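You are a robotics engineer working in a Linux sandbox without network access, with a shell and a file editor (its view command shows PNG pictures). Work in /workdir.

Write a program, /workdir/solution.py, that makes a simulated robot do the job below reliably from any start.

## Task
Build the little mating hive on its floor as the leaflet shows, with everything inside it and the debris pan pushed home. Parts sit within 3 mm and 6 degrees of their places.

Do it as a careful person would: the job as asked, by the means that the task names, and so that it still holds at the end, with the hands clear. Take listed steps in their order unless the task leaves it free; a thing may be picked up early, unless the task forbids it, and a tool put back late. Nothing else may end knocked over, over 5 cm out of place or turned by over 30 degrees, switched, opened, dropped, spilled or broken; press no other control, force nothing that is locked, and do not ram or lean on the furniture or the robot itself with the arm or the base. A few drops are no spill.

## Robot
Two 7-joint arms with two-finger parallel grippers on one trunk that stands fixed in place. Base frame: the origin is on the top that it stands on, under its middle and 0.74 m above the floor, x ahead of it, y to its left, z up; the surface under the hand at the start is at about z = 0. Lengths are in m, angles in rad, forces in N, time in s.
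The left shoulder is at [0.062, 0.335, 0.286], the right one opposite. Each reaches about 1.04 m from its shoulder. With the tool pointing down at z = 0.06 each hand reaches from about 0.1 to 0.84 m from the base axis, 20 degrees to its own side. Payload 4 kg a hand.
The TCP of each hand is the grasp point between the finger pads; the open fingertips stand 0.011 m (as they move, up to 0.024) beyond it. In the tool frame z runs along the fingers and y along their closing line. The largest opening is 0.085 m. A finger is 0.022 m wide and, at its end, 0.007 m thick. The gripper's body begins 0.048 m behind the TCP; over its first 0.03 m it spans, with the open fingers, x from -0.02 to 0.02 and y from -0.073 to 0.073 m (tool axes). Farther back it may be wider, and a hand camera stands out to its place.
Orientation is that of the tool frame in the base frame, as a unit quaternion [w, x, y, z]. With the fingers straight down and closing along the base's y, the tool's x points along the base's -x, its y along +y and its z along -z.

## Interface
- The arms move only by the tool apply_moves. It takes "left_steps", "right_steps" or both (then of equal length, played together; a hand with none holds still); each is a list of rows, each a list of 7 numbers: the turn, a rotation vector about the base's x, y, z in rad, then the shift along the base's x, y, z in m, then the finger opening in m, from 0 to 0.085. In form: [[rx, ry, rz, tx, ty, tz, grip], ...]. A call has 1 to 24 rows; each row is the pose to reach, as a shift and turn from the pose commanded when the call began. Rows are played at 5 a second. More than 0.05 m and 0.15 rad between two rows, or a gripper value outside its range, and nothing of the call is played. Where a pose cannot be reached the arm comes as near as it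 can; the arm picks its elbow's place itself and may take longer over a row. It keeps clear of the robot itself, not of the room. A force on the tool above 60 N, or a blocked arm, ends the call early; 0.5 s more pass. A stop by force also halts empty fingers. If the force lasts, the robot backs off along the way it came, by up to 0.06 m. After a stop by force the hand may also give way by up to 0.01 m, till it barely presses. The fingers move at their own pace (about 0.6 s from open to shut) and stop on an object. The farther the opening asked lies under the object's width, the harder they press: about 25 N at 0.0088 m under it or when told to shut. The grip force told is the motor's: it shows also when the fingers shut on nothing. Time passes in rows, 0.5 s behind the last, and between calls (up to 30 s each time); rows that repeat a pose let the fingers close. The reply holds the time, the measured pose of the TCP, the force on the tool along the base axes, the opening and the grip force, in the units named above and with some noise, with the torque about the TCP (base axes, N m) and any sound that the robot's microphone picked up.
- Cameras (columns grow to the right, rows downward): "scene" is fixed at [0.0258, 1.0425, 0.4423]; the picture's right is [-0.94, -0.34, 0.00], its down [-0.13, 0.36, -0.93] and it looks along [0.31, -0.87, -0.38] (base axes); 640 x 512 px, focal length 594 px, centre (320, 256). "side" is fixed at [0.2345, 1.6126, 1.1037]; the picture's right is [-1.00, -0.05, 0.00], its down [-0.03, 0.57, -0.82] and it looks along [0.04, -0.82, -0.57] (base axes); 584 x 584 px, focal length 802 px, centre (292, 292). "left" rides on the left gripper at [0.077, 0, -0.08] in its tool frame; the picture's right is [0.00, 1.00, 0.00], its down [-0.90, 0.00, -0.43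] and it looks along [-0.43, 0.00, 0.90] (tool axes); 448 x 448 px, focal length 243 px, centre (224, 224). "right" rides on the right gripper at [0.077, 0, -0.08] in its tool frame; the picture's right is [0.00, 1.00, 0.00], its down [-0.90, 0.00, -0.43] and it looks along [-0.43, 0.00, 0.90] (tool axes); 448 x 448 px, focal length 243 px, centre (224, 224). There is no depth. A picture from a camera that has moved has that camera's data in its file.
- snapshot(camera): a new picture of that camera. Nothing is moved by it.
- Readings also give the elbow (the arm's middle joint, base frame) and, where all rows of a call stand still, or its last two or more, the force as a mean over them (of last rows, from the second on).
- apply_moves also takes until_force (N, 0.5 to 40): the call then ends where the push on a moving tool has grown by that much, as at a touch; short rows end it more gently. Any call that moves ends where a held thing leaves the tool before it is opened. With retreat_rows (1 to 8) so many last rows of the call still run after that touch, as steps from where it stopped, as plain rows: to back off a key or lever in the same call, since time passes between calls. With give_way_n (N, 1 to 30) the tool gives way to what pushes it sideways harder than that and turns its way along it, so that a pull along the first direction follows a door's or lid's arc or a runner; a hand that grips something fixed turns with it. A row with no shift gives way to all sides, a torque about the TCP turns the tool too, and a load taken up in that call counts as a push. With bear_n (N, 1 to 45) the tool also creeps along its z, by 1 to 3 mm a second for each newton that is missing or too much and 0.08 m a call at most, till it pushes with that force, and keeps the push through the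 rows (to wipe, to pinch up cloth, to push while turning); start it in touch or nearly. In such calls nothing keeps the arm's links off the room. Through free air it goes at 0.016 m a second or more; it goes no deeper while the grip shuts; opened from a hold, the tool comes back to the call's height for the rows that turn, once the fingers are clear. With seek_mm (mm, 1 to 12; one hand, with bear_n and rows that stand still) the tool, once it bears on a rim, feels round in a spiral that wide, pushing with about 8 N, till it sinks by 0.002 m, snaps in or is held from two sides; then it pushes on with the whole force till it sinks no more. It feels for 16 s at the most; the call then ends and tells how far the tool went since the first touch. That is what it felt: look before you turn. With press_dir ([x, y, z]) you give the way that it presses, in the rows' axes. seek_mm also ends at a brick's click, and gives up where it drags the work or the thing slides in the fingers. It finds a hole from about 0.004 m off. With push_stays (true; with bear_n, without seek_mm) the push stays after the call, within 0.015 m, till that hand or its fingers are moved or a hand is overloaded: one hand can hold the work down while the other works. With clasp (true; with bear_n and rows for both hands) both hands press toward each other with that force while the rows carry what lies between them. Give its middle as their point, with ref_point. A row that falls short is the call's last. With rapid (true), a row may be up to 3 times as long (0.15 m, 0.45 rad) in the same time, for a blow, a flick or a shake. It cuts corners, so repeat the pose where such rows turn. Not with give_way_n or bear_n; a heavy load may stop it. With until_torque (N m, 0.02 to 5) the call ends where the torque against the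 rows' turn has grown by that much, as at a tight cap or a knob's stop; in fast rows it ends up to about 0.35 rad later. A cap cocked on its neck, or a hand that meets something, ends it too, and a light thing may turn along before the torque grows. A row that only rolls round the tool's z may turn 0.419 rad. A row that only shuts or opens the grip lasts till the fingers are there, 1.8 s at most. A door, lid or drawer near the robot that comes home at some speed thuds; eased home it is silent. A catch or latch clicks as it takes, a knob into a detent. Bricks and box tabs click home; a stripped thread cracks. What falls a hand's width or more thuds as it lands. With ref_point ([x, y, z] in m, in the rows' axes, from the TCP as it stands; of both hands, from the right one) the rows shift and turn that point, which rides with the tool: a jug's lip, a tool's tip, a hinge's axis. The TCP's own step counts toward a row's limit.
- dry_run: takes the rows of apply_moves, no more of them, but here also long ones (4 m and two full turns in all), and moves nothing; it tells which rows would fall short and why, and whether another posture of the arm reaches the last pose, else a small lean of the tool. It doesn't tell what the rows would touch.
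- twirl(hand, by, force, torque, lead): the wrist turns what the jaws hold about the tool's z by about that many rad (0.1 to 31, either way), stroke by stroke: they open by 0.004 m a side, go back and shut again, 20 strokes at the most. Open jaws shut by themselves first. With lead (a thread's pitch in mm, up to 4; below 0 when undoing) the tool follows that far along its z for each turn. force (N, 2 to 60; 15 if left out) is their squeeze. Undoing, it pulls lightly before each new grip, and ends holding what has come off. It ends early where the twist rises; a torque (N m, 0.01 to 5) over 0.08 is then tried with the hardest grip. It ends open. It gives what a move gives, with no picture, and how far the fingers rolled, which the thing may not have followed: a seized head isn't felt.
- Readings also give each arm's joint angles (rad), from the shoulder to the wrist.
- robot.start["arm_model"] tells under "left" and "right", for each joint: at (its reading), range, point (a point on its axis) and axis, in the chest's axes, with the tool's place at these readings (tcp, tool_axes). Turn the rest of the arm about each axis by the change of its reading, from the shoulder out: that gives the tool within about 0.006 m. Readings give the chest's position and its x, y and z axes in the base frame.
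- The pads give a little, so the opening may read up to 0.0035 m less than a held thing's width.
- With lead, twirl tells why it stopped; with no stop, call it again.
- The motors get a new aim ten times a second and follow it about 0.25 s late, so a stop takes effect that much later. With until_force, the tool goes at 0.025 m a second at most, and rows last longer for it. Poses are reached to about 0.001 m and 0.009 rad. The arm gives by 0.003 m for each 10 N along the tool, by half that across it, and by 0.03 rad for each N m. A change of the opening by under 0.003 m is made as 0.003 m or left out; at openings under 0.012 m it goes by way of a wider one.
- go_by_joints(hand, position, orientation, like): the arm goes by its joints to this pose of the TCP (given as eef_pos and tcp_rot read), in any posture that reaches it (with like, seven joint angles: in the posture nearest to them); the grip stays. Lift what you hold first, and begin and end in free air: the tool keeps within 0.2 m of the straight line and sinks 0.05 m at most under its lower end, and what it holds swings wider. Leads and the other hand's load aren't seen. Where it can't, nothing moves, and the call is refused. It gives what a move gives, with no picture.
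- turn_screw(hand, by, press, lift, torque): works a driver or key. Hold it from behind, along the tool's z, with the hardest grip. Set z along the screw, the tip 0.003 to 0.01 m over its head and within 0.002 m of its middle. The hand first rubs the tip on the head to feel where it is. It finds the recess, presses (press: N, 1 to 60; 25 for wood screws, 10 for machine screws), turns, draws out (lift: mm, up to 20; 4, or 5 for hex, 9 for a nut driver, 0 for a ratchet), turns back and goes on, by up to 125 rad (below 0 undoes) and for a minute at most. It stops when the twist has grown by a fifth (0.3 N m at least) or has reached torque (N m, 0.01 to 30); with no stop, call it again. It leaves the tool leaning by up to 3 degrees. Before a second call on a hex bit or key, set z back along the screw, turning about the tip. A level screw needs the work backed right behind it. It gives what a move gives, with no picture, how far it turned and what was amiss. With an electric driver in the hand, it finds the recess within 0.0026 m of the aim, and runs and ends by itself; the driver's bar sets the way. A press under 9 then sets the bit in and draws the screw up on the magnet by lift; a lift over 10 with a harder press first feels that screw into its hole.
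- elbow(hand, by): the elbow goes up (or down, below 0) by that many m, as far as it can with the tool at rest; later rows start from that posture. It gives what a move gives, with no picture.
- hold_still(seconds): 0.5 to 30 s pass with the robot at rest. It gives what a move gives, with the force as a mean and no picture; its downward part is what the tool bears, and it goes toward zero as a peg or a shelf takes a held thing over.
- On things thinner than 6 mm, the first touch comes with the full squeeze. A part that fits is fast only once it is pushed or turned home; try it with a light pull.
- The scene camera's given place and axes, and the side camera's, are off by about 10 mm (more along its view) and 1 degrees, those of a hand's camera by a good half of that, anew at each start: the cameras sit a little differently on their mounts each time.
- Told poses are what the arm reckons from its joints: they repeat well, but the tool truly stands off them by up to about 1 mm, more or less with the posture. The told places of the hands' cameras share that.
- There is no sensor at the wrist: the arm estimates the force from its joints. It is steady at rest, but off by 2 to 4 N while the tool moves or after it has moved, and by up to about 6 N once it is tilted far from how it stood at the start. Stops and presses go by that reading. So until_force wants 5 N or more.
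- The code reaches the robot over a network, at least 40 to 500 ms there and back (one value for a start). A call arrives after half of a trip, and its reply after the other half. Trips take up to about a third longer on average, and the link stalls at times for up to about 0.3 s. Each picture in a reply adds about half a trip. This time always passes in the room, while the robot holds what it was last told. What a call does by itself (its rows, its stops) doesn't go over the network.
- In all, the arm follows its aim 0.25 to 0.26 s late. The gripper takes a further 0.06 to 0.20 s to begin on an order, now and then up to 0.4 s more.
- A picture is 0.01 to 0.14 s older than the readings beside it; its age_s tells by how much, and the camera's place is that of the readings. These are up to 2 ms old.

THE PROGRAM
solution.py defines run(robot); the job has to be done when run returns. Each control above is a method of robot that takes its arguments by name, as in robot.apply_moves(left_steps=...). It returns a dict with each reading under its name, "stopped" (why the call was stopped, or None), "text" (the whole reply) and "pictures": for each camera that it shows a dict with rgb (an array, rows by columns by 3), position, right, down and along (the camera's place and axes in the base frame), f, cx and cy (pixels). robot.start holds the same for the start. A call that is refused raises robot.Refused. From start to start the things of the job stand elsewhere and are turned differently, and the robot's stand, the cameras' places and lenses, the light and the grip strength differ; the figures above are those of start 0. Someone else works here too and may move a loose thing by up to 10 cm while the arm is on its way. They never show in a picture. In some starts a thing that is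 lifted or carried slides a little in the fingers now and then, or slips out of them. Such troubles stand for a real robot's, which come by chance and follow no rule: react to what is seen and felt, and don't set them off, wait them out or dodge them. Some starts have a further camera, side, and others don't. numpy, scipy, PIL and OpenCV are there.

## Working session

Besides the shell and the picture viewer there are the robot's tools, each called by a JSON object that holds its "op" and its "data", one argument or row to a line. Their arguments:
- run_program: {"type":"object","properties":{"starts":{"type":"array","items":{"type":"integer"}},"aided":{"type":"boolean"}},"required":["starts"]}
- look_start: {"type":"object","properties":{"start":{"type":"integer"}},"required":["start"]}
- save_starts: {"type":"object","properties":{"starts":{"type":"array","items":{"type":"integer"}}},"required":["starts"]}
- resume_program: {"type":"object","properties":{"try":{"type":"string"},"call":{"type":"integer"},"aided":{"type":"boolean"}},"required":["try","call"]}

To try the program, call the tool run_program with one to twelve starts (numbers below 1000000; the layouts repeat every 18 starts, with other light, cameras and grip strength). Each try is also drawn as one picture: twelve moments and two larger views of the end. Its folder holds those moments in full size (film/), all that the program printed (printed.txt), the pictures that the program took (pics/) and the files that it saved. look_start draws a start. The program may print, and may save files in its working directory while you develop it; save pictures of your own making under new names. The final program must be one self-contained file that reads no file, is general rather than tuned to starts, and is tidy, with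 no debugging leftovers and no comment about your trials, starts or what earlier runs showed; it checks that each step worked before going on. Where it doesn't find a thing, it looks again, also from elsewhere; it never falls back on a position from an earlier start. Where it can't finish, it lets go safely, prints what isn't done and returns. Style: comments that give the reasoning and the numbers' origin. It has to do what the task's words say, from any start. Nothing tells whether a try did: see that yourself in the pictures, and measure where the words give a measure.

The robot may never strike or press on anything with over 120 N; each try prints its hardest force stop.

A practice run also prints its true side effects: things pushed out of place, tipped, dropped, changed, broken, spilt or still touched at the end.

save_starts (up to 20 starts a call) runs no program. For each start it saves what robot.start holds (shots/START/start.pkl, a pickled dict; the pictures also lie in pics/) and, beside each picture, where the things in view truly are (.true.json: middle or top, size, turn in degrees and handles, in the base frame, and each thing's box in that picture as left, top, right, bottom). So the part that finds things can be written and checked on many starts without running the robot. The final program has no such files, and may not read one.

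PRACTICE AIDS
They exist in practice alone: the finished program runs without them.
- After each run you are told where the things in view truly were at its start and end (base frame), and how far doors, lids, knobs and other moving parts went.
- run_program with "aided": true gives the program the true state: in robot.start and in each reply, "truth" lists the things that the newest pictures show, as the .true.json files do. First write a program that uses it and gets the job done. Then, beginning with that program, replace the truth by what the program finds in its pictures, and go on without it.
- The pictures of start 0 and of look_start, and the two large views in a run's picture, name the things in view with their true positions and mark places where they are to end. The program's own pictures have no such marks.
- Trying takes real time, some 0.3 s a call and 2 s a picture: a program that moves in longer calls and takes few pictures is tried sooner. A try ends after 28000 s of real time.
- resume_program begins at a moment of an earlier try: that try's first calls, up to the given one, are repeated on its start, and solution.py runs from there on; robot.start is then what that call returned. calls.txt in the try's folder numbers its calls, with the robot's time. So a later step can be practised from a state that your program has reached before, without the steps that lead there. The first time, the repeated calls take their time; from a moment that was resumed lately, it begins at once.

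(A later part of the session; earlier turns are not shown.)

```bash
cd /workdir; cat dev/meas.py; cat dev/models.py; cat dev/sheet.py
```

```text
"""offline measuring: parametric boxes + camera mounts + poses by edge fit"""
import sys,pickle,numpy as np,cv2
sys.path.insert(0,'/workdir/src'); sys.path.insert(0,'/workdir/dev')
from a_geometry import *
from base import quat2R
np.set_printoptions(precision=4,suppress=True,linewidth=200)
MOUNT=pose((0.0767,0,-0.0803),turn([0,0.0018,0])@Rotation.from_matrix(np.array([[0,1,0],[-0.9021,0,-0.4316],[-0.4316,0,0.9021]]).T).as_matrix())
class View:
    def __init__(s,l,key=''):
        c=l['pic']; s.rgb=c['rgb']; s.f=c['f']; s.hand=key+l['hand']; s.tag=l['tag']
        s.told=pose(c['position'],Rotation.from_matrix(np.array([c['right'],c['down'],c['along']]).T).as_matrix())
        s.tool=pose(*l['pose']); s.T=s.told.copy(); s.c=223.5; s.truth=l.get('truth')
        g=cv2.GaussianBlur(s.rgb.astype(np.float32),(0,0),0.6)
        s.gx=cv2.Scharr(g,-1,1,0)/32; s.gy=cv2.Scharr(g,-1,0,1)/32
        s.lum=cv2.GaussianBlur(g.mean(2),(0,0),1.5)
    def proj(s,X):
        Y=carry(inverse(s.T),X); z=np.maximum(Y[:,2:],1e-3); return Y[:,:2]/z*s.f+s.c, Y[:,2]
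def edges(boxes,cyl,step=0.002):
    """returns idx(kind,prim), frac, tangent"""
    B=np.array(boxes,float).reshape(-1,3,2); out=[]
    def inside(P):
        r=((P[:,None,:]>B[None,:,:,0])&(P[:,None,:]<B[None,:,:,1])).all(2).any(1) if len(B) else np.zeros(len(P),bool)
        for cx,cy,rad,z0,z1 in cyl:
            if rad>0: r|=(np.hypot(P[:,0]-cx,P[:,1]-cy)<rad)&(P[:,2]>z0)&(P[:,2]<z1)
        return r
    for i,b in enumerate(B):
        for a in range(3):
            u,v=[k for k in range(3) if k!=a]; Ln=b[a,1]-b[a,0]
            if Ln<0.0025: continue
            n=max(1,int(Ln/step)); t=(np.arange(n)+.5)/n
            for fu in(0,1):
                for fv in (0,1):
                    fr=np.zeros((n,3)); fr[:,a]=t; fr[:,u]=fu; fr[:,v]=fv
                    P=b[:,0]+fr*(b[:,1]-b[:,0]); cnt=0
                    for su in(-1,1):
                        for sv in(-1,1):
                            e=np.zeros(3); e[u]=su*1e-4; e[v]=sv*1e-4; cnt=cnt+inside(P+e)
                    ok=(cnt==1)|(cnt==3)
                    if b[2,1]-b[2,0]==0: ok[:]=True
                    for f_ in fr[ok]: out.append([0,i,*f_,*np.eye(3)[a]])
    for i,(cx,cy,r,z0,z1) in enumerate(cyl):
        n=max(12,int(2*np.pi*abs(r)/step*1.5))
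        for a in np.arange(n)*2*np.pi/n:
            for fz in ((0,1) if r>0 else (1,)): out.append([1,i,np.cos(a),np.sin(a),fz,-np.sin(a),np.cos(a),0])
    return np.array(out)
def sil(cyl,eye,step=0.002):
    out=[]
    for i,(cx,cy,r,z0,z1) in enumerate(cyl):
        d=np.hypot(eye[0]-cx,eye[1]-cy)
        if r<=0 or d<r*1.5: continue
        a0=np.arctan2(eye[1]-cy,eye[0]-cx); n=max(1,int((z1-z0)/step))
        for sg in(-1,1):
            a=a0+sg*np.arccos(r/d)
            for t in (np.arange(n)+.5)/n: out.append([1,i,np.cos(a),np.sin(a),t,0,0,1])
    return np.array(out).reshape(-1,8)
def points(E,boxes,cyl):
    P=np.zeros((len(E),3)); k=E[:,0]==0; i=E[:,1].astype(int)
    if k.any():
        B=np.array(boxes,float).reshape(-1,3,2)[i[k]]; P[k]=B[:,:,0]+E[k,2:5]*(B[:,:,1]-B[:,:,0])
    k=~k
    if k.any():
        C=np.array(cyl,float)[i[k]]; P[k,:2]=C[:,:2]+E[k,2:4]*abs(C[:,2:3]); P[k,2]=C[:,3]+E[k,4]*(C[:,4]-C[:,3])
    return P
def hidden(eye,X,T,boxes,cyl):
    Ti=inverse(T); e=carry(Ti,eye[None])[0]; P=carry(Ti,X); D=P-e; h=np.zeros(len(X),bool)
    Ln=np.linalg.norm(D,axis=1); D=np.where(abs(D)<1e-9,1e-9,D)
    for b in np.array(boxes,float).reshape(-1,3,2):
        if b[2,1]==b[2,0]: continue
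        t0=(b[:,0]+1e-4-e)/D; t1=(b[:,1]-1e-4-e)/D
        a=np.minimum(t0,t1).max(1); c=np.maximum(t0,t1).min(1)
        h|=(a<c)&(c>0)&(a<1)
    for cx,cy,r,z0,z1 in cyl:
        if r<=0: continue
        o=e[:2]-[cx,cy]; A=(D[:,:2]**2).sum(1); Bq=D[:,:2]@o; disc=Bq**2-A*(o@o-(r-2e-4)**2); s=np.sqrt(np.maximum(disc,0))
        t0=(z0+1e-4-e[2])/D[:,2]; t1=(z1-1e-4-e[2])/D[:,2]
        a=np.maximum((-Bq-s)/A,np.minimum(t0,t1)); c=np.minimum((-Bq+s)/A,np.maximum(t0,t1))
        h|=(disc>0)&(a<c)&(c>0)&(a<1)
    return h
def fingermask(views):
    ims=np.array([v.rgb.max(2) for v in views]); m=(np.percentile(ims,40,axis=0)<45)|(np.std(ims.astype(float),0)<0); m[:250]=0
    m=cv2.morphologyEx(m.astype(np.uint8),cv2.MORPH_CLOSE,np.ones((15,15)))
    return cv2.dilate(m,np.ones((13,13)))>0
def search(v,uv,n,R):
    t=np.arange(-R-1,R+1.01,0.5); mx=(uv[:,:1]+n[:,:1]*t).astype(np.float32); my=(uv[:,1:]+n[:,1:]*t).astype(np.float32)
    gx=cv2.remap(v.gx,mx,my,cv2.INTER_CUBIC); gy=cv2.remap(v.gy,mx,my,cv2.INTER_CUBIC); lum=cv2.remap(v.lum,mx,my,cv2.INTER_LINEAR)
    d=np.sqrt(((gx*n[:,None,:1]+gy*n[:,None,1:])**2).mean(2)); c=np.sqrt(((gy*n[:,None,:1]-gx*n[:,None,1:])**2).mean(2))
    st=(d-1.5*c)/(0.03*lum+1.5)
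    pk=(d[:,1:-1]>=d[:,:-2])&(d[:,1:-1]>d[:,2:])&(st[:,1:-1]>0.7)
    w=np.where(pk,np.minimum(st[:,1:-1],4)**.5*np.exp(-.5*(t[1:-1]/(R*.6))**2),0); j=w.argmax(1)+1; i=np.arange(len(uv))
    den=d[i,j-1]-2*d[i,j]+d[i,j+1]; off=t[j]+0.25*(d[i,j-1]-d[i,j+1])/np.minimum(den,-1e-6)
    return off,w.max(1)>0,np.minimum(st[i,j],4)/4
class Obj:
    def __init__(s,name,fn,T,dof=(2,3,4)): s.name=name; s.fn=fn; s.T=T; s.dof=list(dof)
def visible(v,o,objs,D,mask,maxd=0.4):
    b,c=o.fn(D); eye=v.T[:3,3]
    if np.linalg.norm(eye-o.T[:3,3])>maxd: return None
    E=np.vstack([o.E,sil(c,carry(inverse(o.T),eye[None])[0])]); X=carry(o.T,points(E,b,c)); uv,z=v.proj(X)
    ok=(z>0.05)&(uv>4).all(1)&(uv<443).all(1); E,X,uv=E[ok],X[ok],uv[ok]
    ok=~mask[uv[:,1].astype(int),uv[:,0].astype(int)]; E,X,uv=E[ok],X[ok],uv[ok]
    if len(E)<5: return None
    for p in objs:
        if p.key==o.key and len(X): ok=~hidden(eye,X,p.T,*p.fn(D)); E,X,uv=E[ok],X[ok],uv[ok]
    if len(E)<5: return None
    t=v.proj(X+E[:,5:]@o.T[:3,:3].T*1e-3)[0]-uv; ln=np.linalg.norm(t,axis=1); ok=ln>0.15
    n=np.c_[-t[:,1],t[:,0]]/ln[:,None]
    return E[ok],X[ok],uv[ok],n[ok]
def fit(views,objs,D,free,mounts,masks,Rs,viewprior=(0.0015,0.0005),verbose=True,fitf=False):
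    hands=sorted(mounts)
    for R in Rs:
        for o in objs: o.E=edges(*o.fn(D))
        io={}; k=0
        for o in objs: io[id(o)]=k; k+=len(o.dof)
        ih={h:k+6*i for i,h in enumerate(hands)}; k+=6*len(hands); iv=k; k+=6*len(views); idm=k; k+=len(free); kf=k; k+=1
        H=np.zeros((k,k)); g=np.zeros(k); res=[]
        for vi,v in enumerate(views):
            if not hasattr(v,'d'): v.d=np.zeros(6)
            v.T=v.told@nudge(mounts[v.hand]+v.d)
            for o in objs:
                if o.key!=v.key: continue
                r=visible(v,o,objs,D,masks[v.hand])
                if r is None: continue
                E,X,uv,n=r
                if len(E)<5: continue
                off,ok,w=search(v,uv,n,R); E,X,n,off,w=E[ok],X[ok],n[ok],off[ok],w[ok]
                if len(E)<5: continue
                w=w/(1+(off/(R*.3))**2)*0.1
                Y=carry(inverse(v.T),X); dY=np.c_[n,-(n*Y[:,:2]).sum(1)/Y[:,2]]*v.f/Y[:,2:]
                Jc=-np.c_[np.cross(Y,dY),dY]; dP=dY@v.T[:3,:3].T@o.T[:3,:3]; P=carry(inverse(o.T),X)
                Jo=np.c_[np.cross(P,dP),dP][:,o.dof]; Jd=np.zeros((len(E),len(free)))
                for j,nm in enumerate(free):
                    if nm.split('_')[0]!=o.name: continue
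                    D2=dict(D); D2[nm]+=0.01; Jd[:,j]=((points(E,*o.fn(D2))-P)*dP).sum(1)*100
                J=np.c_[Jo,Jc,Jc,Jd,(n*Y[:,:2]).sum(1)/Y[:,2]*fitf]; idx=np.r_[io[id(o)]+np.arange(len(o.dof)),ih[v.hand]+np.arange(6),iv+6*vi+np.arange(6),idm+np.arange(len(free)),kf]
                H[np.ix_(idx,idx)]+=(J.T*w)@J; g[idx]+=(J.T*w)@off; res.append(off)
            pw=1/np.repeat(viewprior,3)**2*0.1; ii=iv+6*vi+np.arange(6); H[ii,ii]+=pw; g[ii]-=pw*v.d
        dg=np.full(k,1e2); dg[idm:]=0.3; H+=np.diag(dg); x=np.linalg.solve(H,g)
        for o in objs:
            st=np.zeros(6); st[o.dof]=x[io[id(o)]:io[id(o)]+len(o.dof)]; o.T=o.T@nudge(st)
        for h in hands: mounts[h]=mounts[h]+x[ih[h]:ih[h]+6]
        for vi,v in enumerate(views): v.d=v.d+x[iv+6*vi:iv+6*vi+6]; v.T=v.told@nudge(mounts[v.hand]+v.d); v.f+=x[kf]
        for j,nm in enumerate(free): D[nm]+=x[idm+j]
        res=np.concatenate(res)
        if verbose: print(R,len(res),'mad %.3f'%np.median(abs(res)),'f',views[0].f,{h:(m*1000).round(1).tolist() for h,m in mounts.items()})
def overlay(v,objs,D,mask,box=None,sc=4):
    im=cv2.resize(v.rgb,None,fx=sc,fy=sc,interpolation=cv2.INTER_CUBIC); im=(255*(im/255.)**0.75).astype(np.uint8)
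    for o in objs:
        if o.key!=v.key: continue
        o.E=edges(*o.fn(D)); r=visible(v,o,objs,D,mask,0.6)
        if r is None: continue
        for p in r[2]: cv2.circle(im,tuple(int(round(x)) for x in (p+.5)*sc-.5),1,(0,255,255),-1)
    if box: im=im[box[1]*sc:box[3]*sc,box[0]*sc:box[2]*sc]
    return im
def ortho(v,T,xr,yr,res=0.0001,grid=0.005,plane='xy',at=0):
    xs=np.arange(xr[0],xr[1],res); ys=np.arange(yr[1],yr[0],-res); A,B=np.meshgrid(xs,ys); P=np.full(A.shape+(3,),float(at))
    P[...,'xyz'.index(plane[0])]=A; P[...,'xyz'.index(plane[1])]=B
    uv,z=v.proj(carry(T,P.reshape(-1,3))); uv=uv.reshape(A.shape+(2,)).astype(np.float32)
    im=cv2.remap(v.rgb,uv[...,0],uv[...,1],cv2.INTER_CUBIC); im=(255*(im/max(100,im.max()))**0.7).astype(np.uint8); o=im.copy()
    for x in np.arange(np.ceil(xr[0]/grid),xr[1]/grid)*grid:
        u=int(round((x-xr[0])/res)); cv2.line(o,(u,0),(u,9999),(0,255,255),1)
        if round(x/grid)%2==0: cv2.putText(im,'%g'%round(x*1000),(u+1,12),0,0.4,(255,255,255)); cv2.putText(o,'%g'%round(x*1000),(u+1,12),0,0.4,(255,255,255))
    for y in np.arange(np.ceil(yr[0]/grid),yr[1]/grid)*grid:
        u=int(round((yr[1]-y)/res)); cv2.line(o,(0,u),(9999,u),(0,255,255),1)
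        if round(y/grid)%2==0: cv2.putText(im,'%g'%round(y*1000),(1,u-1),0,0.4,(255,255,255)); cv2.putText(o,'%g'%round(y*1000),(1,u-1),0,0.4,(255,255,255))
    return cv2.addWeighted(im,0.75,o,0.25,0)
def save(ims,cols=2,name='/tmp/s.png'):
    h=max(i.shape[0] for i in ims); w=max(i.shape[1] for i in ims); rows=(len(ims)+cols-1)//cols
    W=np.zeros((rows*(h+4),cols*(w+4),3),np.uint8)
    for k,i in enumerate(ims): y,x=(k//cols)*(h+4),(k%cols)*(w+4); W[y:y+i.shape[0],x:x+i.shape[1]]=i
    cv2.imwrite(name,W[...,::-1])
def mm(boxes,cyl=()): return np.array(boxes,float).reshape(-1,6)*1e-3,np.array(cyl,float).reshape(-1,5)*1e-3
from meas import *
D=dict(floor_L=107,floor_W=67,floor_deck=24,floor_under=16,floor_base=2,floor_slot=70.5,floor_top=124,floor_cx=90,floor_cy=50,floor_lx=83,floor_ly=43,
 floor_ga=53.5,floor_gb=63.5,floor_gc=93.5,floor_gd=103.5,floor_land=140,floor_landw=40,floor_landz0=18,floor_landz1=23,
 floor_m0=-78,floor_m1=22,floor_mw=40,floor_r0=31,floor_r1=35,floor_r2=83,floor_r3=87,floor_rw=40,floor_rw2=35,floor_ry0=47,floor_ry1=51,floor_rx0=41,floor_rx1=77,floor_rz=27,
 floor_p0=-124,floor_p1=-119,floor_p2=-105,floor_py0=27,floor_py1=32,floor_pz=28,floor_pinx=98,floor_piny=58,floor_pinr=3,floor_pinz=131,
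 pan_x=69.5,pan_y=55,pan_h=9,pan_t=1,pan_tabx=11,pan_taby=80,pan_tabz=2,pan_ky=72,pan_kr=8.5,pan_kz=28,
 crown_t=6,crown_bx=82,crown_bw=7,crown_bl=50,crown_bz=22,crown_hx=-50,crown_hr=7,crown_px=98,crown_py=58,crown_pr=4,crown_L=107,crown_W=67,
 side_L=88.5,side_t=4,side_h=100,side_nz=90,side_a0=-76,side_a1=-56,side_b0=-43,side_b1=-23,side_c0=-10,side_c1=10,side_d0=20,side_d1=28,
 end_L=48.5,end_t=4,end_h=100,block_x=6,block_y=25,block_z=24,feeder_x=22.5,feeder_y=45,feeder_z=80,feeder_t=2,candy_x=16,candy_y=36,candy_z=34,
 frame_x=9,frame_y=62,frame_z0=77,frame_z1=85,frame_y0=39,frame_y1=44,frame_sx=7,frame_bz=5,frame_cx=3,
 excl_x=3,excl_y=62,excl_z0=90,excl_z1=98,excl_py=47,excl_px=1.5,
 wrack_x=95,wrack_y=88,wrack_z=8,wrack_px0=22,wrack_px1=38,wrack_py0=5,wrack_py1=11,wrack_pz=28,wrack_pitch=44,
 frack_x=92,frack_y=55,frack_z=8)
D={k:float(v) for k,v in D.items()}
class N:
    def __init__(s,D,p): s.__dict__.update({k[len(p)+1:]:v for k,v in D.items() if k.startswith(p+'_')})
def mir(b,sx=(1,-1),sy=(1,-1)):
    return [[*sorted((a*b[0],a*b[1])),*sorted((c*b[2],c*b[3])),b[4],b[5]] for a in sx for c in sy]
def floor(D):
    d=N(D,'floor'); B=[[-d.L,d.L,-d.W,d.W,0,d.base],[-d.L,d.L,-d.W,d.W,d.under,d.deck],[-d.slot,d.slot,45,d.W,d.base,d.under]]
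    B+=mir([d.slot,d.L,-d.W,d.W,d.base,d.under],sy=(1,))
    B+=mir([d.cx,d.L,d.cy,d.W,d.deck,d.top])+mir([d.lx,d.cx,d.cy,d.ga,d.deck,d.top])+mir([d.lx,d.cx,d.gb,d.W,d.deck,d.top])+mir([d.cx,d.gc,d.ly,d.cy,d.deck,d.top])+mir([d.gd,d.L,d.ly,d.cy,d.deck,d.top])
    B+=[[-d.land,-d.L,-d.landw,d.landw,d.landz0,d.landz1],[d.m0,d.m1,-d.mw,d.mw,d.deck+.3,d.deck+.3],[d.r0,d.r1,-d.rw,d.rw,d.deck,d.rz],[d.r2,d.r3,-d.rw2,d.rw2,d.deck,d.rz]]
    B+=mir([d.rx0,d.rx1,d.ry0,d.ry1,d.deck,d.rz],sx=(1,))+[[d.p0,d.p1,-d.py1,d.py1,d.landz1,d.pz]]+mir([d.p1,d.p2,d.py0,d.py1,d.landz1,d.pz],sx=(1,))
    return mm(B,[[s*d.pinx,s*d.piny,d.pinr,d.top,d.pinz] for s in(1,-1)])
def pan(D):
    d=N(D,'pan'); return mm([[-d.x,d.x,-d.y,d.y,0,1]]+mir([d.x-d.t,d.x,-d.y,d.y,1,d.h],sy=(1,))+mir([-d.x+d.t,d.x-d.t,d.y-d.t,d.y,1,d.h],sx=(1,))+[[-d.tabx,d.tabx,-d.taby,-d.y,0,d.tabz]],[[0,-d.ky,d.kr,d.tabz,d.kz]])
def crown(D):
    d=N(D,'crown'); return mm([[-d.L,d.L,-d.W,d.W,0,d.t]]+[[x-d.bw,x+d.bw,-d.bl,d.bl,d.t,d.bz] for x in(-d.bx,0,d.bx)],[[d.hx,0,-d.hr,0,d.t],[d.px,d.py,-d.pr,0,d.t],[-d.px,-d.py,-d.pr,0,d.t]])
def side(D):
    d=N(D,'side'); xs=[-d.L,d.a0,d.a1,d.b0,d.b1,d.c0,d.c1,d.d0,d.d1,d.L]
    return mm([[-d.L,d.L,-d.t,d.t,0,d.nz]]+[[xs[i],xs[i+1],-d.t,d.t,d.nz,d.h] for i in range(0,10,2)])
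def end(D): d=N(D,'end'); return mm([[-d.L,d.L,-d.t,d.t,0,d.h]])
def block(D): d=N(D,'block'); return mm([[-d.x,d.x,-d.y,d.y,0,d.z]])
def candy(D): d=N(D,'candy'); return mm([[-d.x,d.x,-d.y,d.y,0,d.z]])
def feeder(D):
    d=N(D,'feeder'); return mm([[-d.x,d.x,-d.y,d.y,0,2]]+mir([d.x-d.t,d.x,-d.y,d.y,2,d.z],sy=(1,))+mir([-d.x+d.t,d.x-d.t,d.y-d.t,d.y,2,d.z],sx=(1,)))
def frame(D):
    d=N(D,'frame'); return mm([[-d.x,d.x,-d.y,d.y,d.z0,d.z1],[-d.sx,d.sx,-d.y0,d.y0,0,d.bz],[-d.cx,d.cx,-d.y0,d.y0,d.bz,d.z0]]+mir([-d.sx,d.sx,d.y0,d.y1,0,d.z0],sx=(1,)))
def excl(D):
    d=N(D,'excl'); return mm([[-d.x,d.x,-d.y,d.y,d.z0,d.z1],[-d.px,d.px,-d.py,d.py,0,d.z0]])
def wrack(D):
    d=N(D,'wrack'); B=[[-d.x,d.x,-d.y,d.y,0,d.z]]
    for k in(-1.5,-.5,.5,1.5): B+=[[b[0],b[1],b[2]+k*d.pitch,b[3]+k*d.pitch,b[4],b[5]] for b in mir([d.px0,d.px1,d.py0,d.py1,d.z,d.pz])]
    return mm(B)
def frack(D):
    d=N(D,'frack'); return mm([[-d.x,d.x,-d.y,d.y,0,d.z]])
import pickle,sys
from PIL import Image, ImageDraw
def sheet(L,idx,out,cols=2,sz=896):
    rows=(len(idx)+cols-1)//cols
    W=Image.new('RGB',(sz*cols,sz*rows))
    for k,i in enumerate(idx):
        im=Image.fromarray(L[i]['pic']['rgb']).resize((sz,sz),Image.LANCZOS)
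        ImageDraw.Draw(im).text((5,5),f"{i} {L[i]['tag']}",fill=(255,255,0))
        W.paste(im,(sz*(k%cols),sz*(k//cols)))
    W.save(out)
if __name__=='__main__':
    L=pickle.load(open(sys.argv[1],'rb')); idx=eval(sys.argv[2])
    sheet(L,list(idx),'/tmp/s.png',int(sys.argv[3]) if len(sys.argv)>3 else 2,int(sys.argv[4]) if len(sys.argv)>4 else 896)
```

View /workdir/start0/pics/000_side.png

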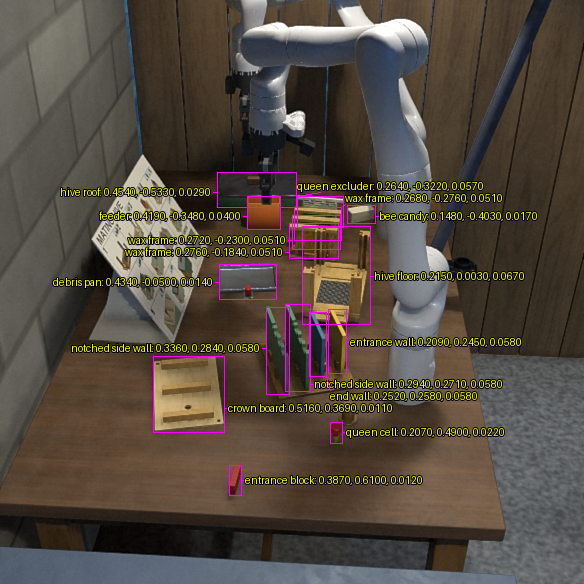

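```bash
cd /workdir; ls runs/002_start0 runs/002_start0/* | head -40; cat shots/0/pics/000_side.true.json | head -60; python3 - <<'E'
import json,glob
for S in range(18):
    d={}
    for c in ['scene','side','left','right']:
        try: t=json.load(open(f'shots/{S}/pics/000_{c}.true.json'))
        except: continue
        t=t['things'] if isinstance(t,dict) else t
        for x in t: d[(x['name'],tuple(round(v,2) for v in x['centre']))]=x
    print(S,len(d),sorted(set(k[0] for k in d)) if S==0 else '')
E
```

```text
runs/002_start0/calls.txt
runs/002_start0/film.png
runs/002_start0/log.pkl
runs/002_start0/printed.txt
runs/002_start0/solution.py

runs/002_start0:
calls.txt
film
film.png
log.pkl
pics
printed.txt
solution.py

runs/002_start0/film:
00_0s.png
01_6s.png
02_6s.png
03_12s.png
04_12s.png
05_18s.png
06_18s.png
07_24s.png
08_24s.png
09_29s.png
10_29s.png
11_32s.png

runs/002_start0/pics:
000_left.json
000_left.png
000_right.json
000_right.png
000_scene.json
000_scene.png
000_side.json
000_side.png
005_left.json
005_left.png
{"time_s": 0.0, "things": [{"name": "hive floor", "centre": [0.215, 0.003, 0.067], "size": [0.247, 0.134, 0.134], "yaw": -96.0, "tilt": 0, "foot_top_z": [0.0, 0.134], "box": [302, 226, 370, 324]}, {"name": "debris pan", "centre": [0.434, -0.05, 0.014], "size": [0.139, 0.137, 0.028], "yaw": -172.0, "tilt": 0, "foot_top_z": [0.0, 0.028], "box": [219, 264, 276, 299]}, {"name": "notched side wall", "centre": [0.294, 0.271, 0.058], "size": [0.177, 0.008, 0.1], "yaw": -73.0, "tilt": 0, "foot_top_z": [0.008, 0.108], "box": [285, 304, 310, 391]}, {"name": "notched side wall", "centre": [0.336, 0.284, 0.058], "size": [0.177, 0.008, 0.1], "yaw": -73.0, "tilt": 0, "foot_top_z": [0.008, 0.108], "box": [266, 307, 289, 394]}, {"name": "entrance wall", "centre":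 [0.209, 0.245, 0.058], "size": [0.097, 0.008, 0.1], "yaw": -73.0, "tilt": 0, "foot_top_z": [0.008, 0.108], "box": [328, 309, 346, 373]}, {"name": "end wall", "centre": [0.252, 0.258, 0.058], "size": [0.097, 0.008, 0.1], "yaw": -73.0, "tilt": 0, "foot_top_z": [0.008, 0.108], "box": [309, 312, 326, 376]}, {"name": "wax frame", "centre": [0.268, -0.276, 0.051], "size": [0.018, 0.124, 0.085], "yaw": -95.0, "tilt": 0, "foot_top_z": [0.008, 0.093], "box": [294, 207, 341, 240]}, {"name": "wax frame", "centre": [0.272, -0.23, 0.051], "size": [0.018, 0.124, 0.085], "yaw": -95.0, "tilt": 0, "foot_top_z": [0.008, 0.093], "box": [292, 215, 340, 249]}, {"name": "wax frame", "centre": [0.276, -0.184, 0.051], "size": [0.018, 0.124, 0.085], "yaw": -95.0, "tilt": 0, "foot_top_z": [0.008, 0.093], "box": [289, 223, 338, 258]}, {"name": "queen excluder", "centre": [0.264, -0.322, 0.057], "size": [0.006, 0.124, 0.098], "yaw": -95.0, "tilt": 0, "foot_top_z": [0.008, 0.106], "box": [297, 196, 343, 227]}, {"name": "feeder", "centre": [0.419, -0.348, 0.04], "size": [0.045, 0.09, 0.08], "yaw": -87.0, "tilt": 0, "foot_top_z": [0.0, 0.08], "box": [247, 196, 280, 229]}, {"name": "bee candy", "centre": [0.148, -0.403, 0.017], "size": [0.032, 0.072, 0.034], "yaw": 115.0, "tilt": 0, "foot_top_z": [0.0, 0.034], "box": [347, 205, 375, 223]}, {"name": "crown board", "centre": [0.516, 0.369, 0.011], "size": [0.214, 0.134, 0.022], "yaw": -78.0, "tilt": 0, "foot_top_z": [0.0, 0.022], "box": [153, 356, 224, 432]}, {"name": "queen cell", "centre": [0.207, 0.49, 0.022], "size": [0.022, 0.022, 0.043], "yaw": -45.0, "tilt": 0, "foot_top_z": [0.0, 0.043], "box": [330, 422, 342, 443]}, {"name": "entrance block", "centre": [0.387, 0.61, 0.012], "size": [0.012, 0.05, 0.024], "yaw": -5.0, "tilt": 0, "foot_top_z": [0.0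, 0.024], "box": [229, 465, 241, 495]}, {"name": "hive roof", "centre": [0.454, -0.533, 0.029], "size": [0.229, 0.149, 0.057], "yaw": -177.0, "tilt": 0, "foot_top_z": [0.0, 0.057], "box": [217, 172, 296, 207]}]}0 16 ['bee candy', 'crown board', 'debris pan', 'end wall', 'entrance block', 'entrance wall', 'feeder', 'hive floor', 'hive roof', 'notched side wall', 'queen cell', 'queen excluder', 'wax frame']
1 16 
2 16 
3 16 
4 16 
5 16 
6 16 
7 16 
8 16 
9 16 
10 16 
11 16 
12 16 
13 16 
14 16 
15 16 
16 16 
17 16 
```

```bash
cd /workdir; cat > dev/layouts.py <<'E'
import json,numpy as np,cv2
def things(S):
    out=[]
    for c in ['scene','side','left','right']:
        try: t=json.load(open(f'/workdir/shots/{S}/pics/000_{c}.true.json'))['things']
        except: continue
        for x in t:
            if not any(x['name']==y['name'] and np.linalg.norm(np.subtract(x['centre'],y['centre']))<0.01 for y in out): out.append(x)
    return out
if __name__=='__main__':
    import sys
    Ss=eval(sys.argv[1]); sc=330; W=int(1.45*sc); H=int(1.9*sc)
    ims=[]
    col={'hive floor':(220,180,80),'debris pan':(170,170,170),'notched side wall':(0,200,0),'entrance wall':(255,255,0),'end wall':(60,100,255),'wax frame':(255,220,160),'queen excluder':(255,255,255),'feeder':(255,120,0),'bee candy':(255,240,200),'crown board':(200,140,60),'queen cell':(255,0,255),'entrance block':(255,0,0),'hive roof':(0,160,160)}
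    for S in Ss:
        im=np.zeros((H,W,3),np.uint8)+30
        P=lambda x,y:(int((x+0.3)*sc),int((0.95-y)*sc))
        for y in(.33,-.33):
            cv2.circle(im,P(.06,y),int(.046*sc),(255,255,255),1); cv2.circle(im,P(.06,y),int(.73*sc),(70,70,70),1); cv2.circle(im,P(.06,y),int(.22*sc),(70,70,70),1)
        cv2.circle(im,P(0,0),int(.045*sc),(255,255,255),1)
        for t in things(S):
            a=np.radians(t['yaw']); R=np.array([[np.cos(a),-np.sin(a)],[np.sin(a),np.cos(a)]]); c=np.array(t['centre'][:2]); s=np.array(t['size'][:2])/2
            pts=np.array([P(*(c+R@(s*k))) for k in [(1,1),(1,-1),(-1,-1),(-1,1)]])
            cv2.polylines(im,[pts],True,col[t['name']],1)
            if t['name'] in('hive floor','debris pan'): cv2.arrowedLine(im,P(*c),P(*(c+R@[0,-0.17 if t['name']=='hive floor' else -.09])),col[t['name']],1)
            if t['name'] in('hive floor',): cv2.circle(im,P(*(c+R@[-.1,0])),4,(255,0,0),-1)
        cv2.putText(im,str(S),(5,25),0,0.8,(255,255,255))
        ims.append(im)
    n=3; rows=[np.hstack(ims[i:i+n]) for i in range(0,len(ims),n)]
    cv2.imwrite('/tmp/s.png',np.vstack(rows)[...,::-1])
E
python3 dev/layouts.py 'range(9)'; cp /tmp/s.png /tmp/l0.png; python3 dev/layouts.py 'range(9,18)'; cp /tmp/s.png /tmp/l1.png; python3 dev/sheet.py runs/002_start0/log.pkl '[0,1]' 2 800
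```

```text
(no output)
```

View /tmp/l0.png

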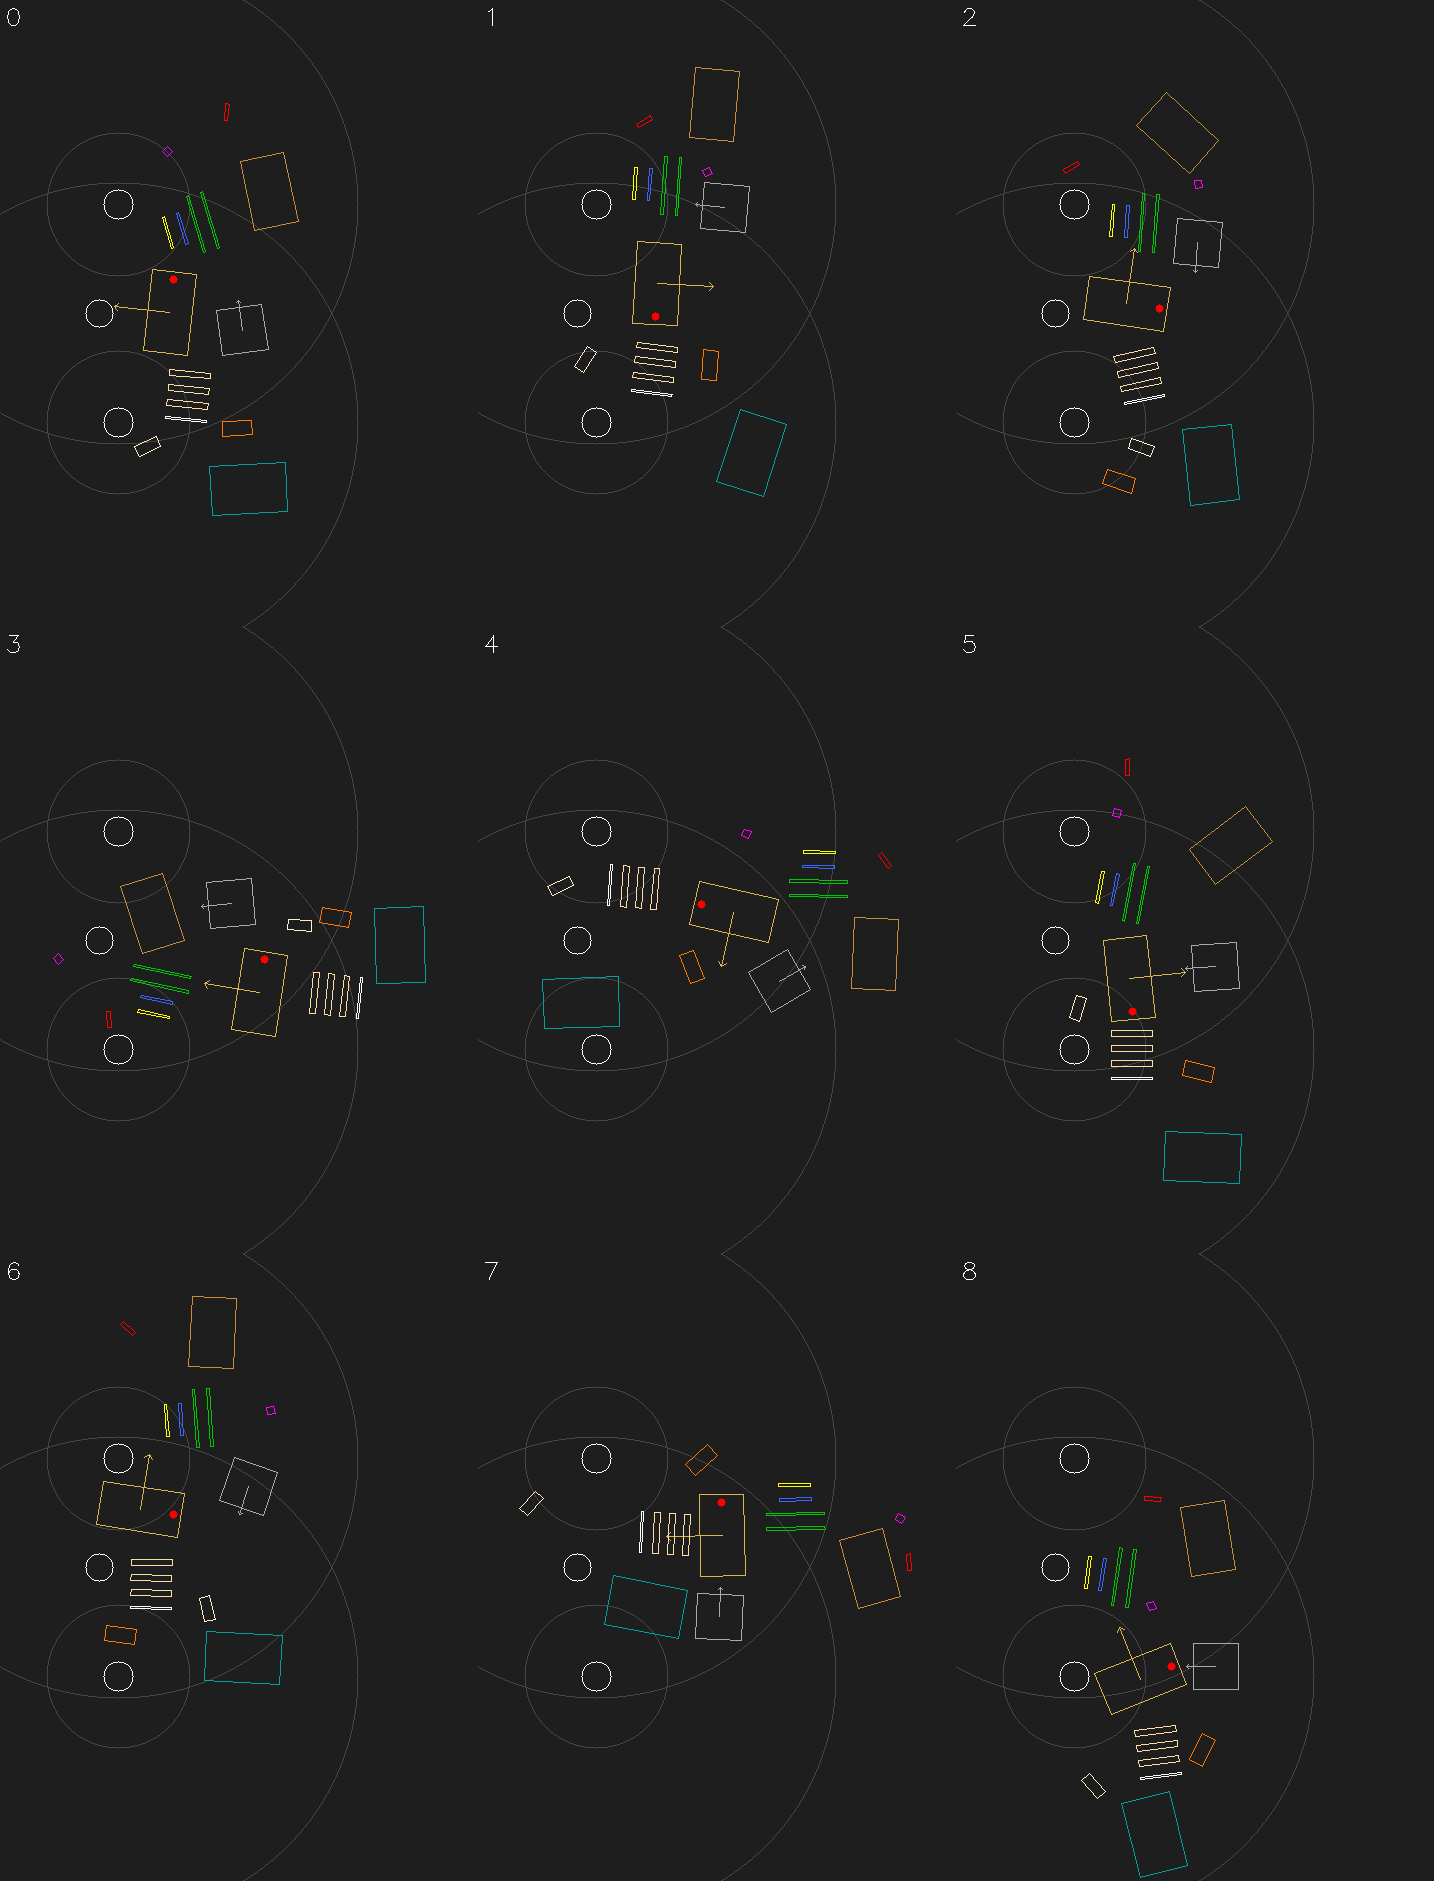

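View /tmp/l1.png

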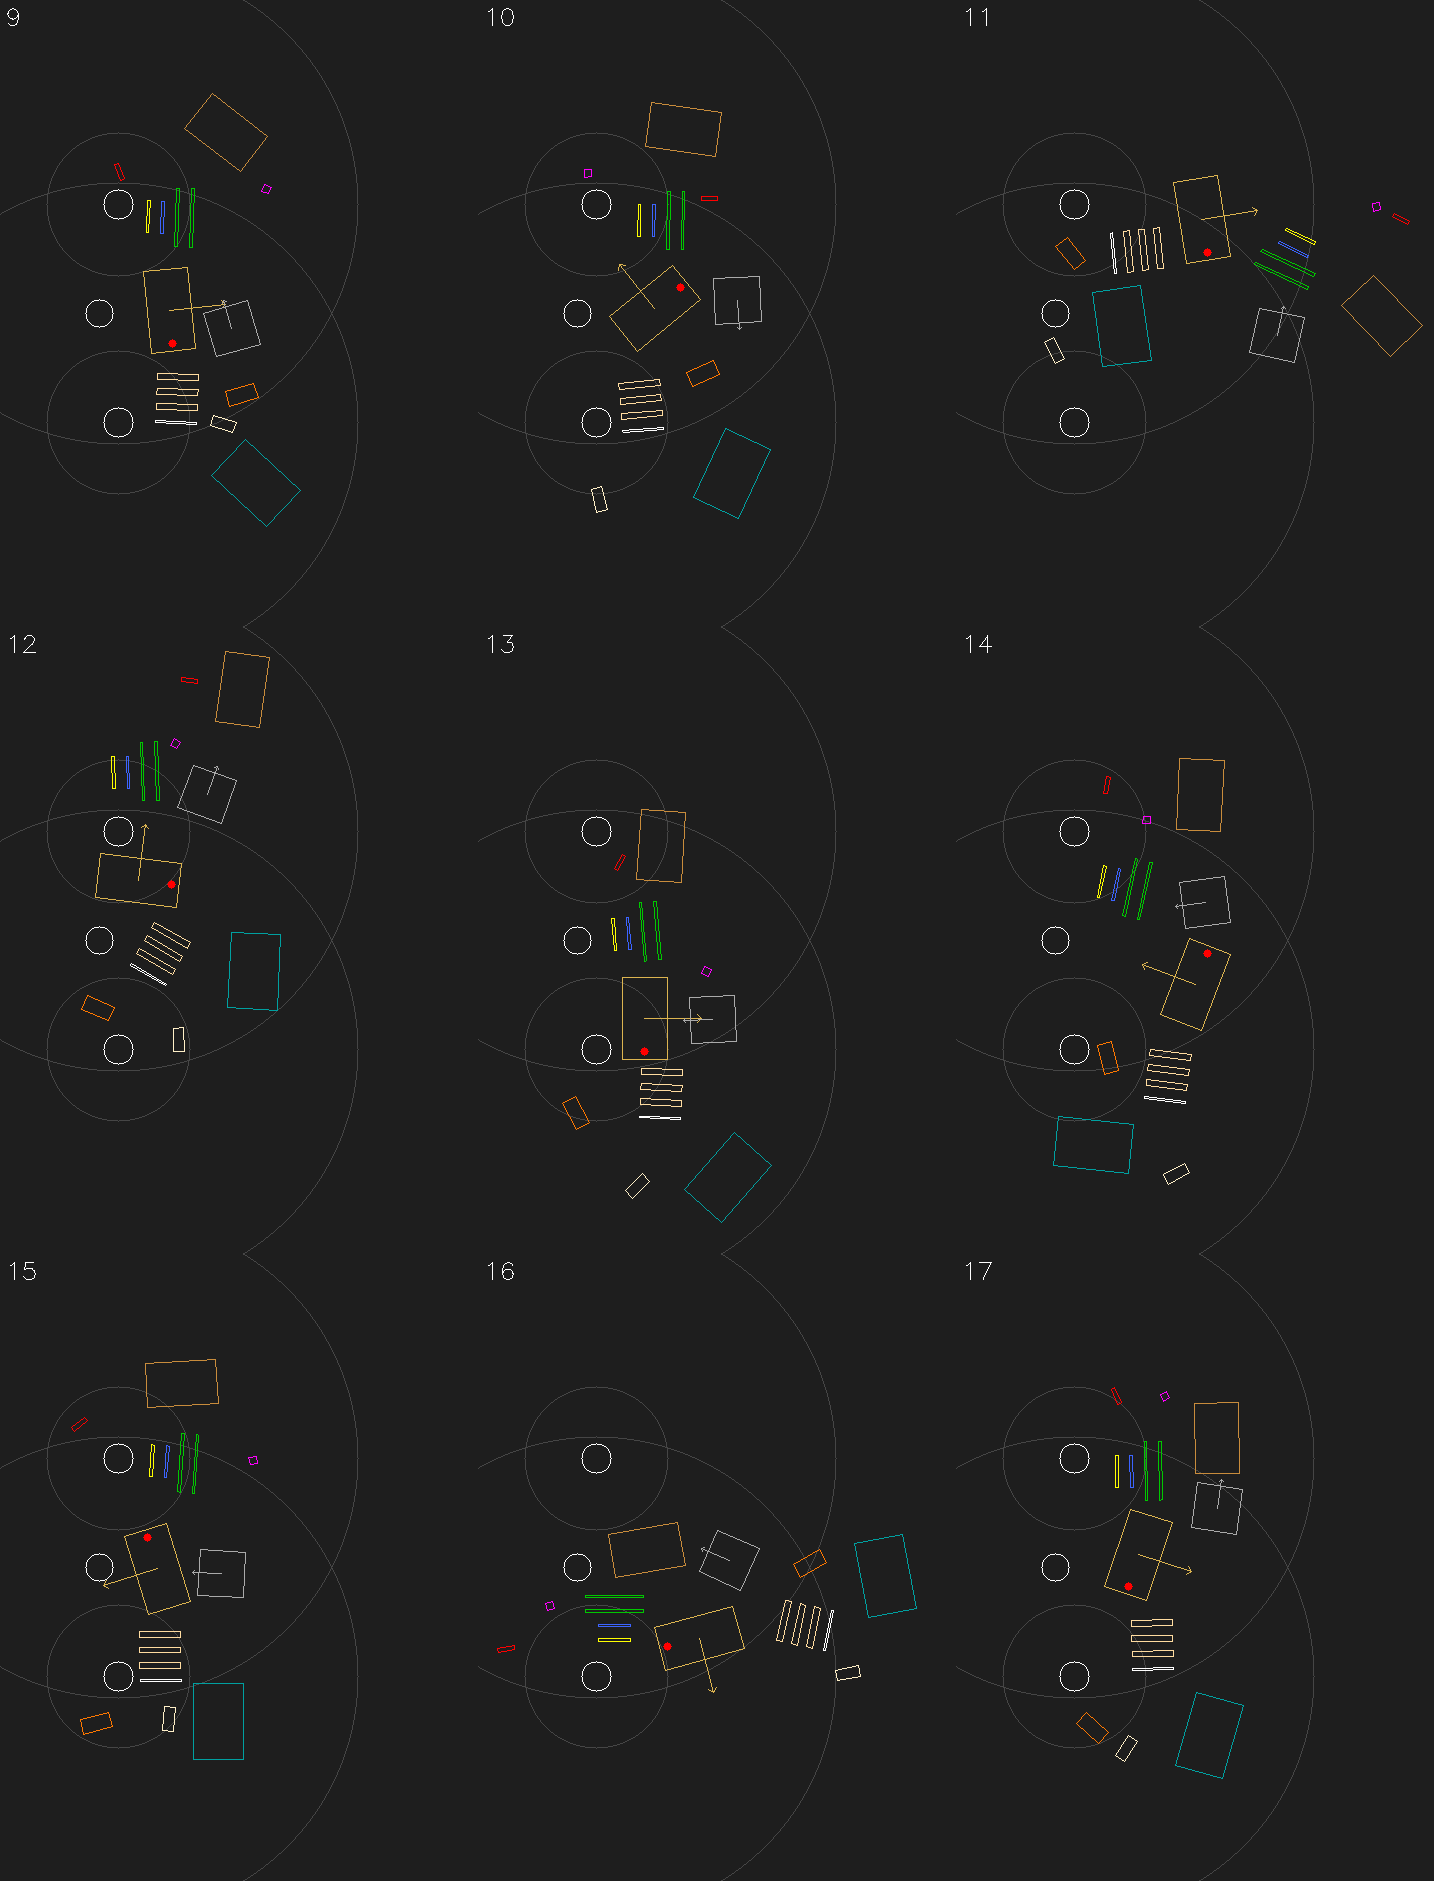

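View /tmp/s.png

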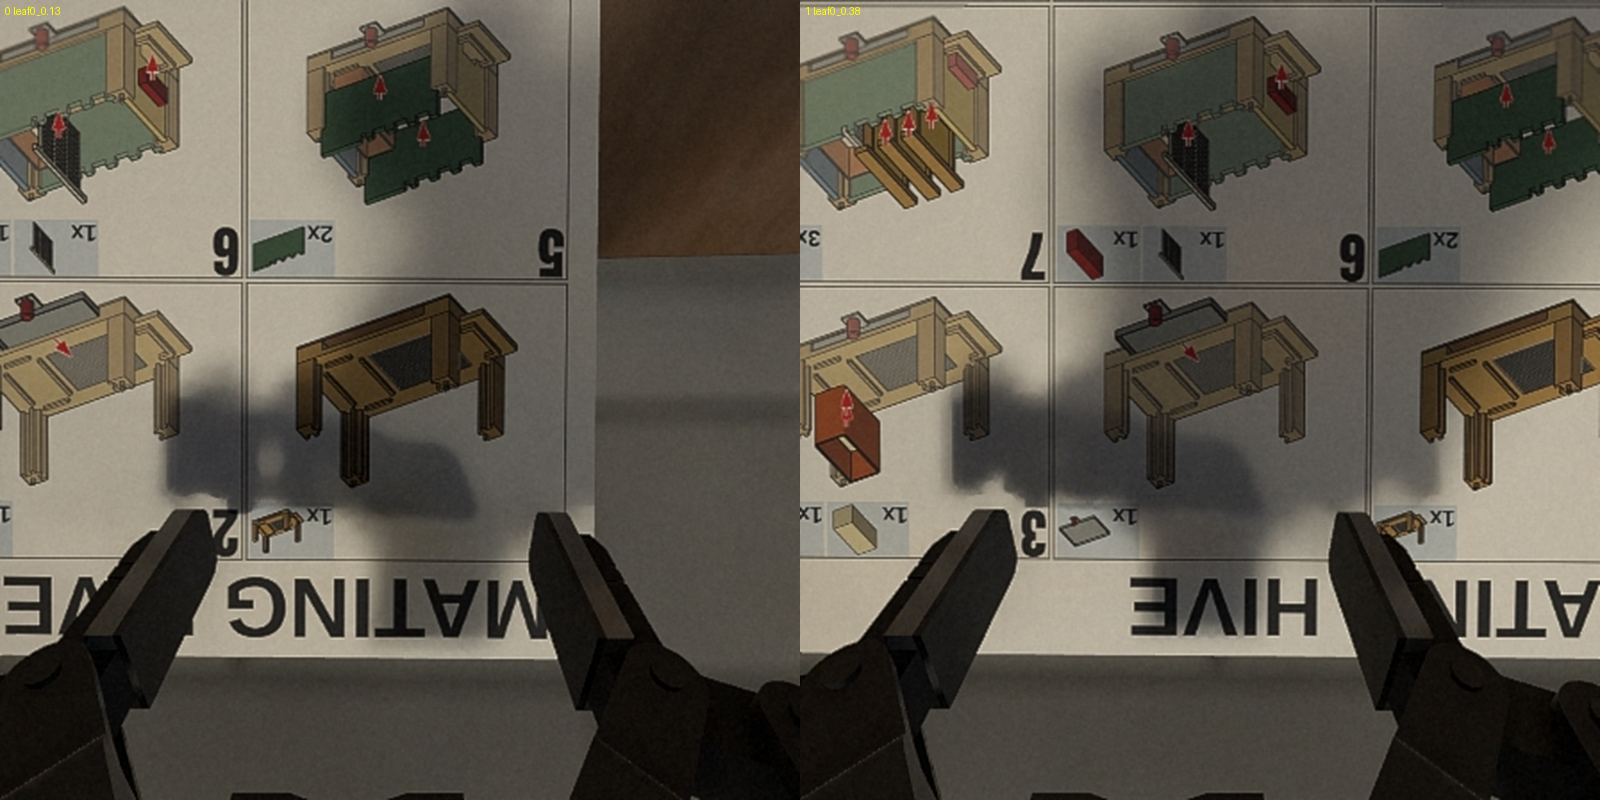

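```bash
cd /workdir; python3 - <<'E'
import cv2,numpy as np,os
ims=[]
for S in [3,4,7,11,16,8,12,6,13]:
    for c in ['scene','side']:
        f=f'shots/{S}/pics/000_{c}.png'
        if os.path.exists(f):
            im=cv2.resize(cv2.imread(f),(480,420)); cv2.putText(im,f'{S}{c}',(5,20),0,0.7,(0,255,255),2); ims.append(im)
while len(ims)%4: ims.append(ims[0]*0)
cv2.imwrite('/tmp/s.png',np.vstack([np.hstack(ims[i:i+4]) for i in range(0,len(ims),4)]))
ims=[]
for S in range(18):
    for c in ['left','right']:
        im=cv2.resize(cv2.imread(f'shots/{S}/pics/000_{c}.png'),(320,320)); cv2.putText(im,f'{S}{c}',(5,20),0,0.6,(0,255,255),1); ims.append(im)
cv2.imwrite('/tmp/s2.png',np.vstack([np.hstack(ims[i:i+6]) for i in range(0,len(ims),6)]))
E
```

```text
(no output)
```

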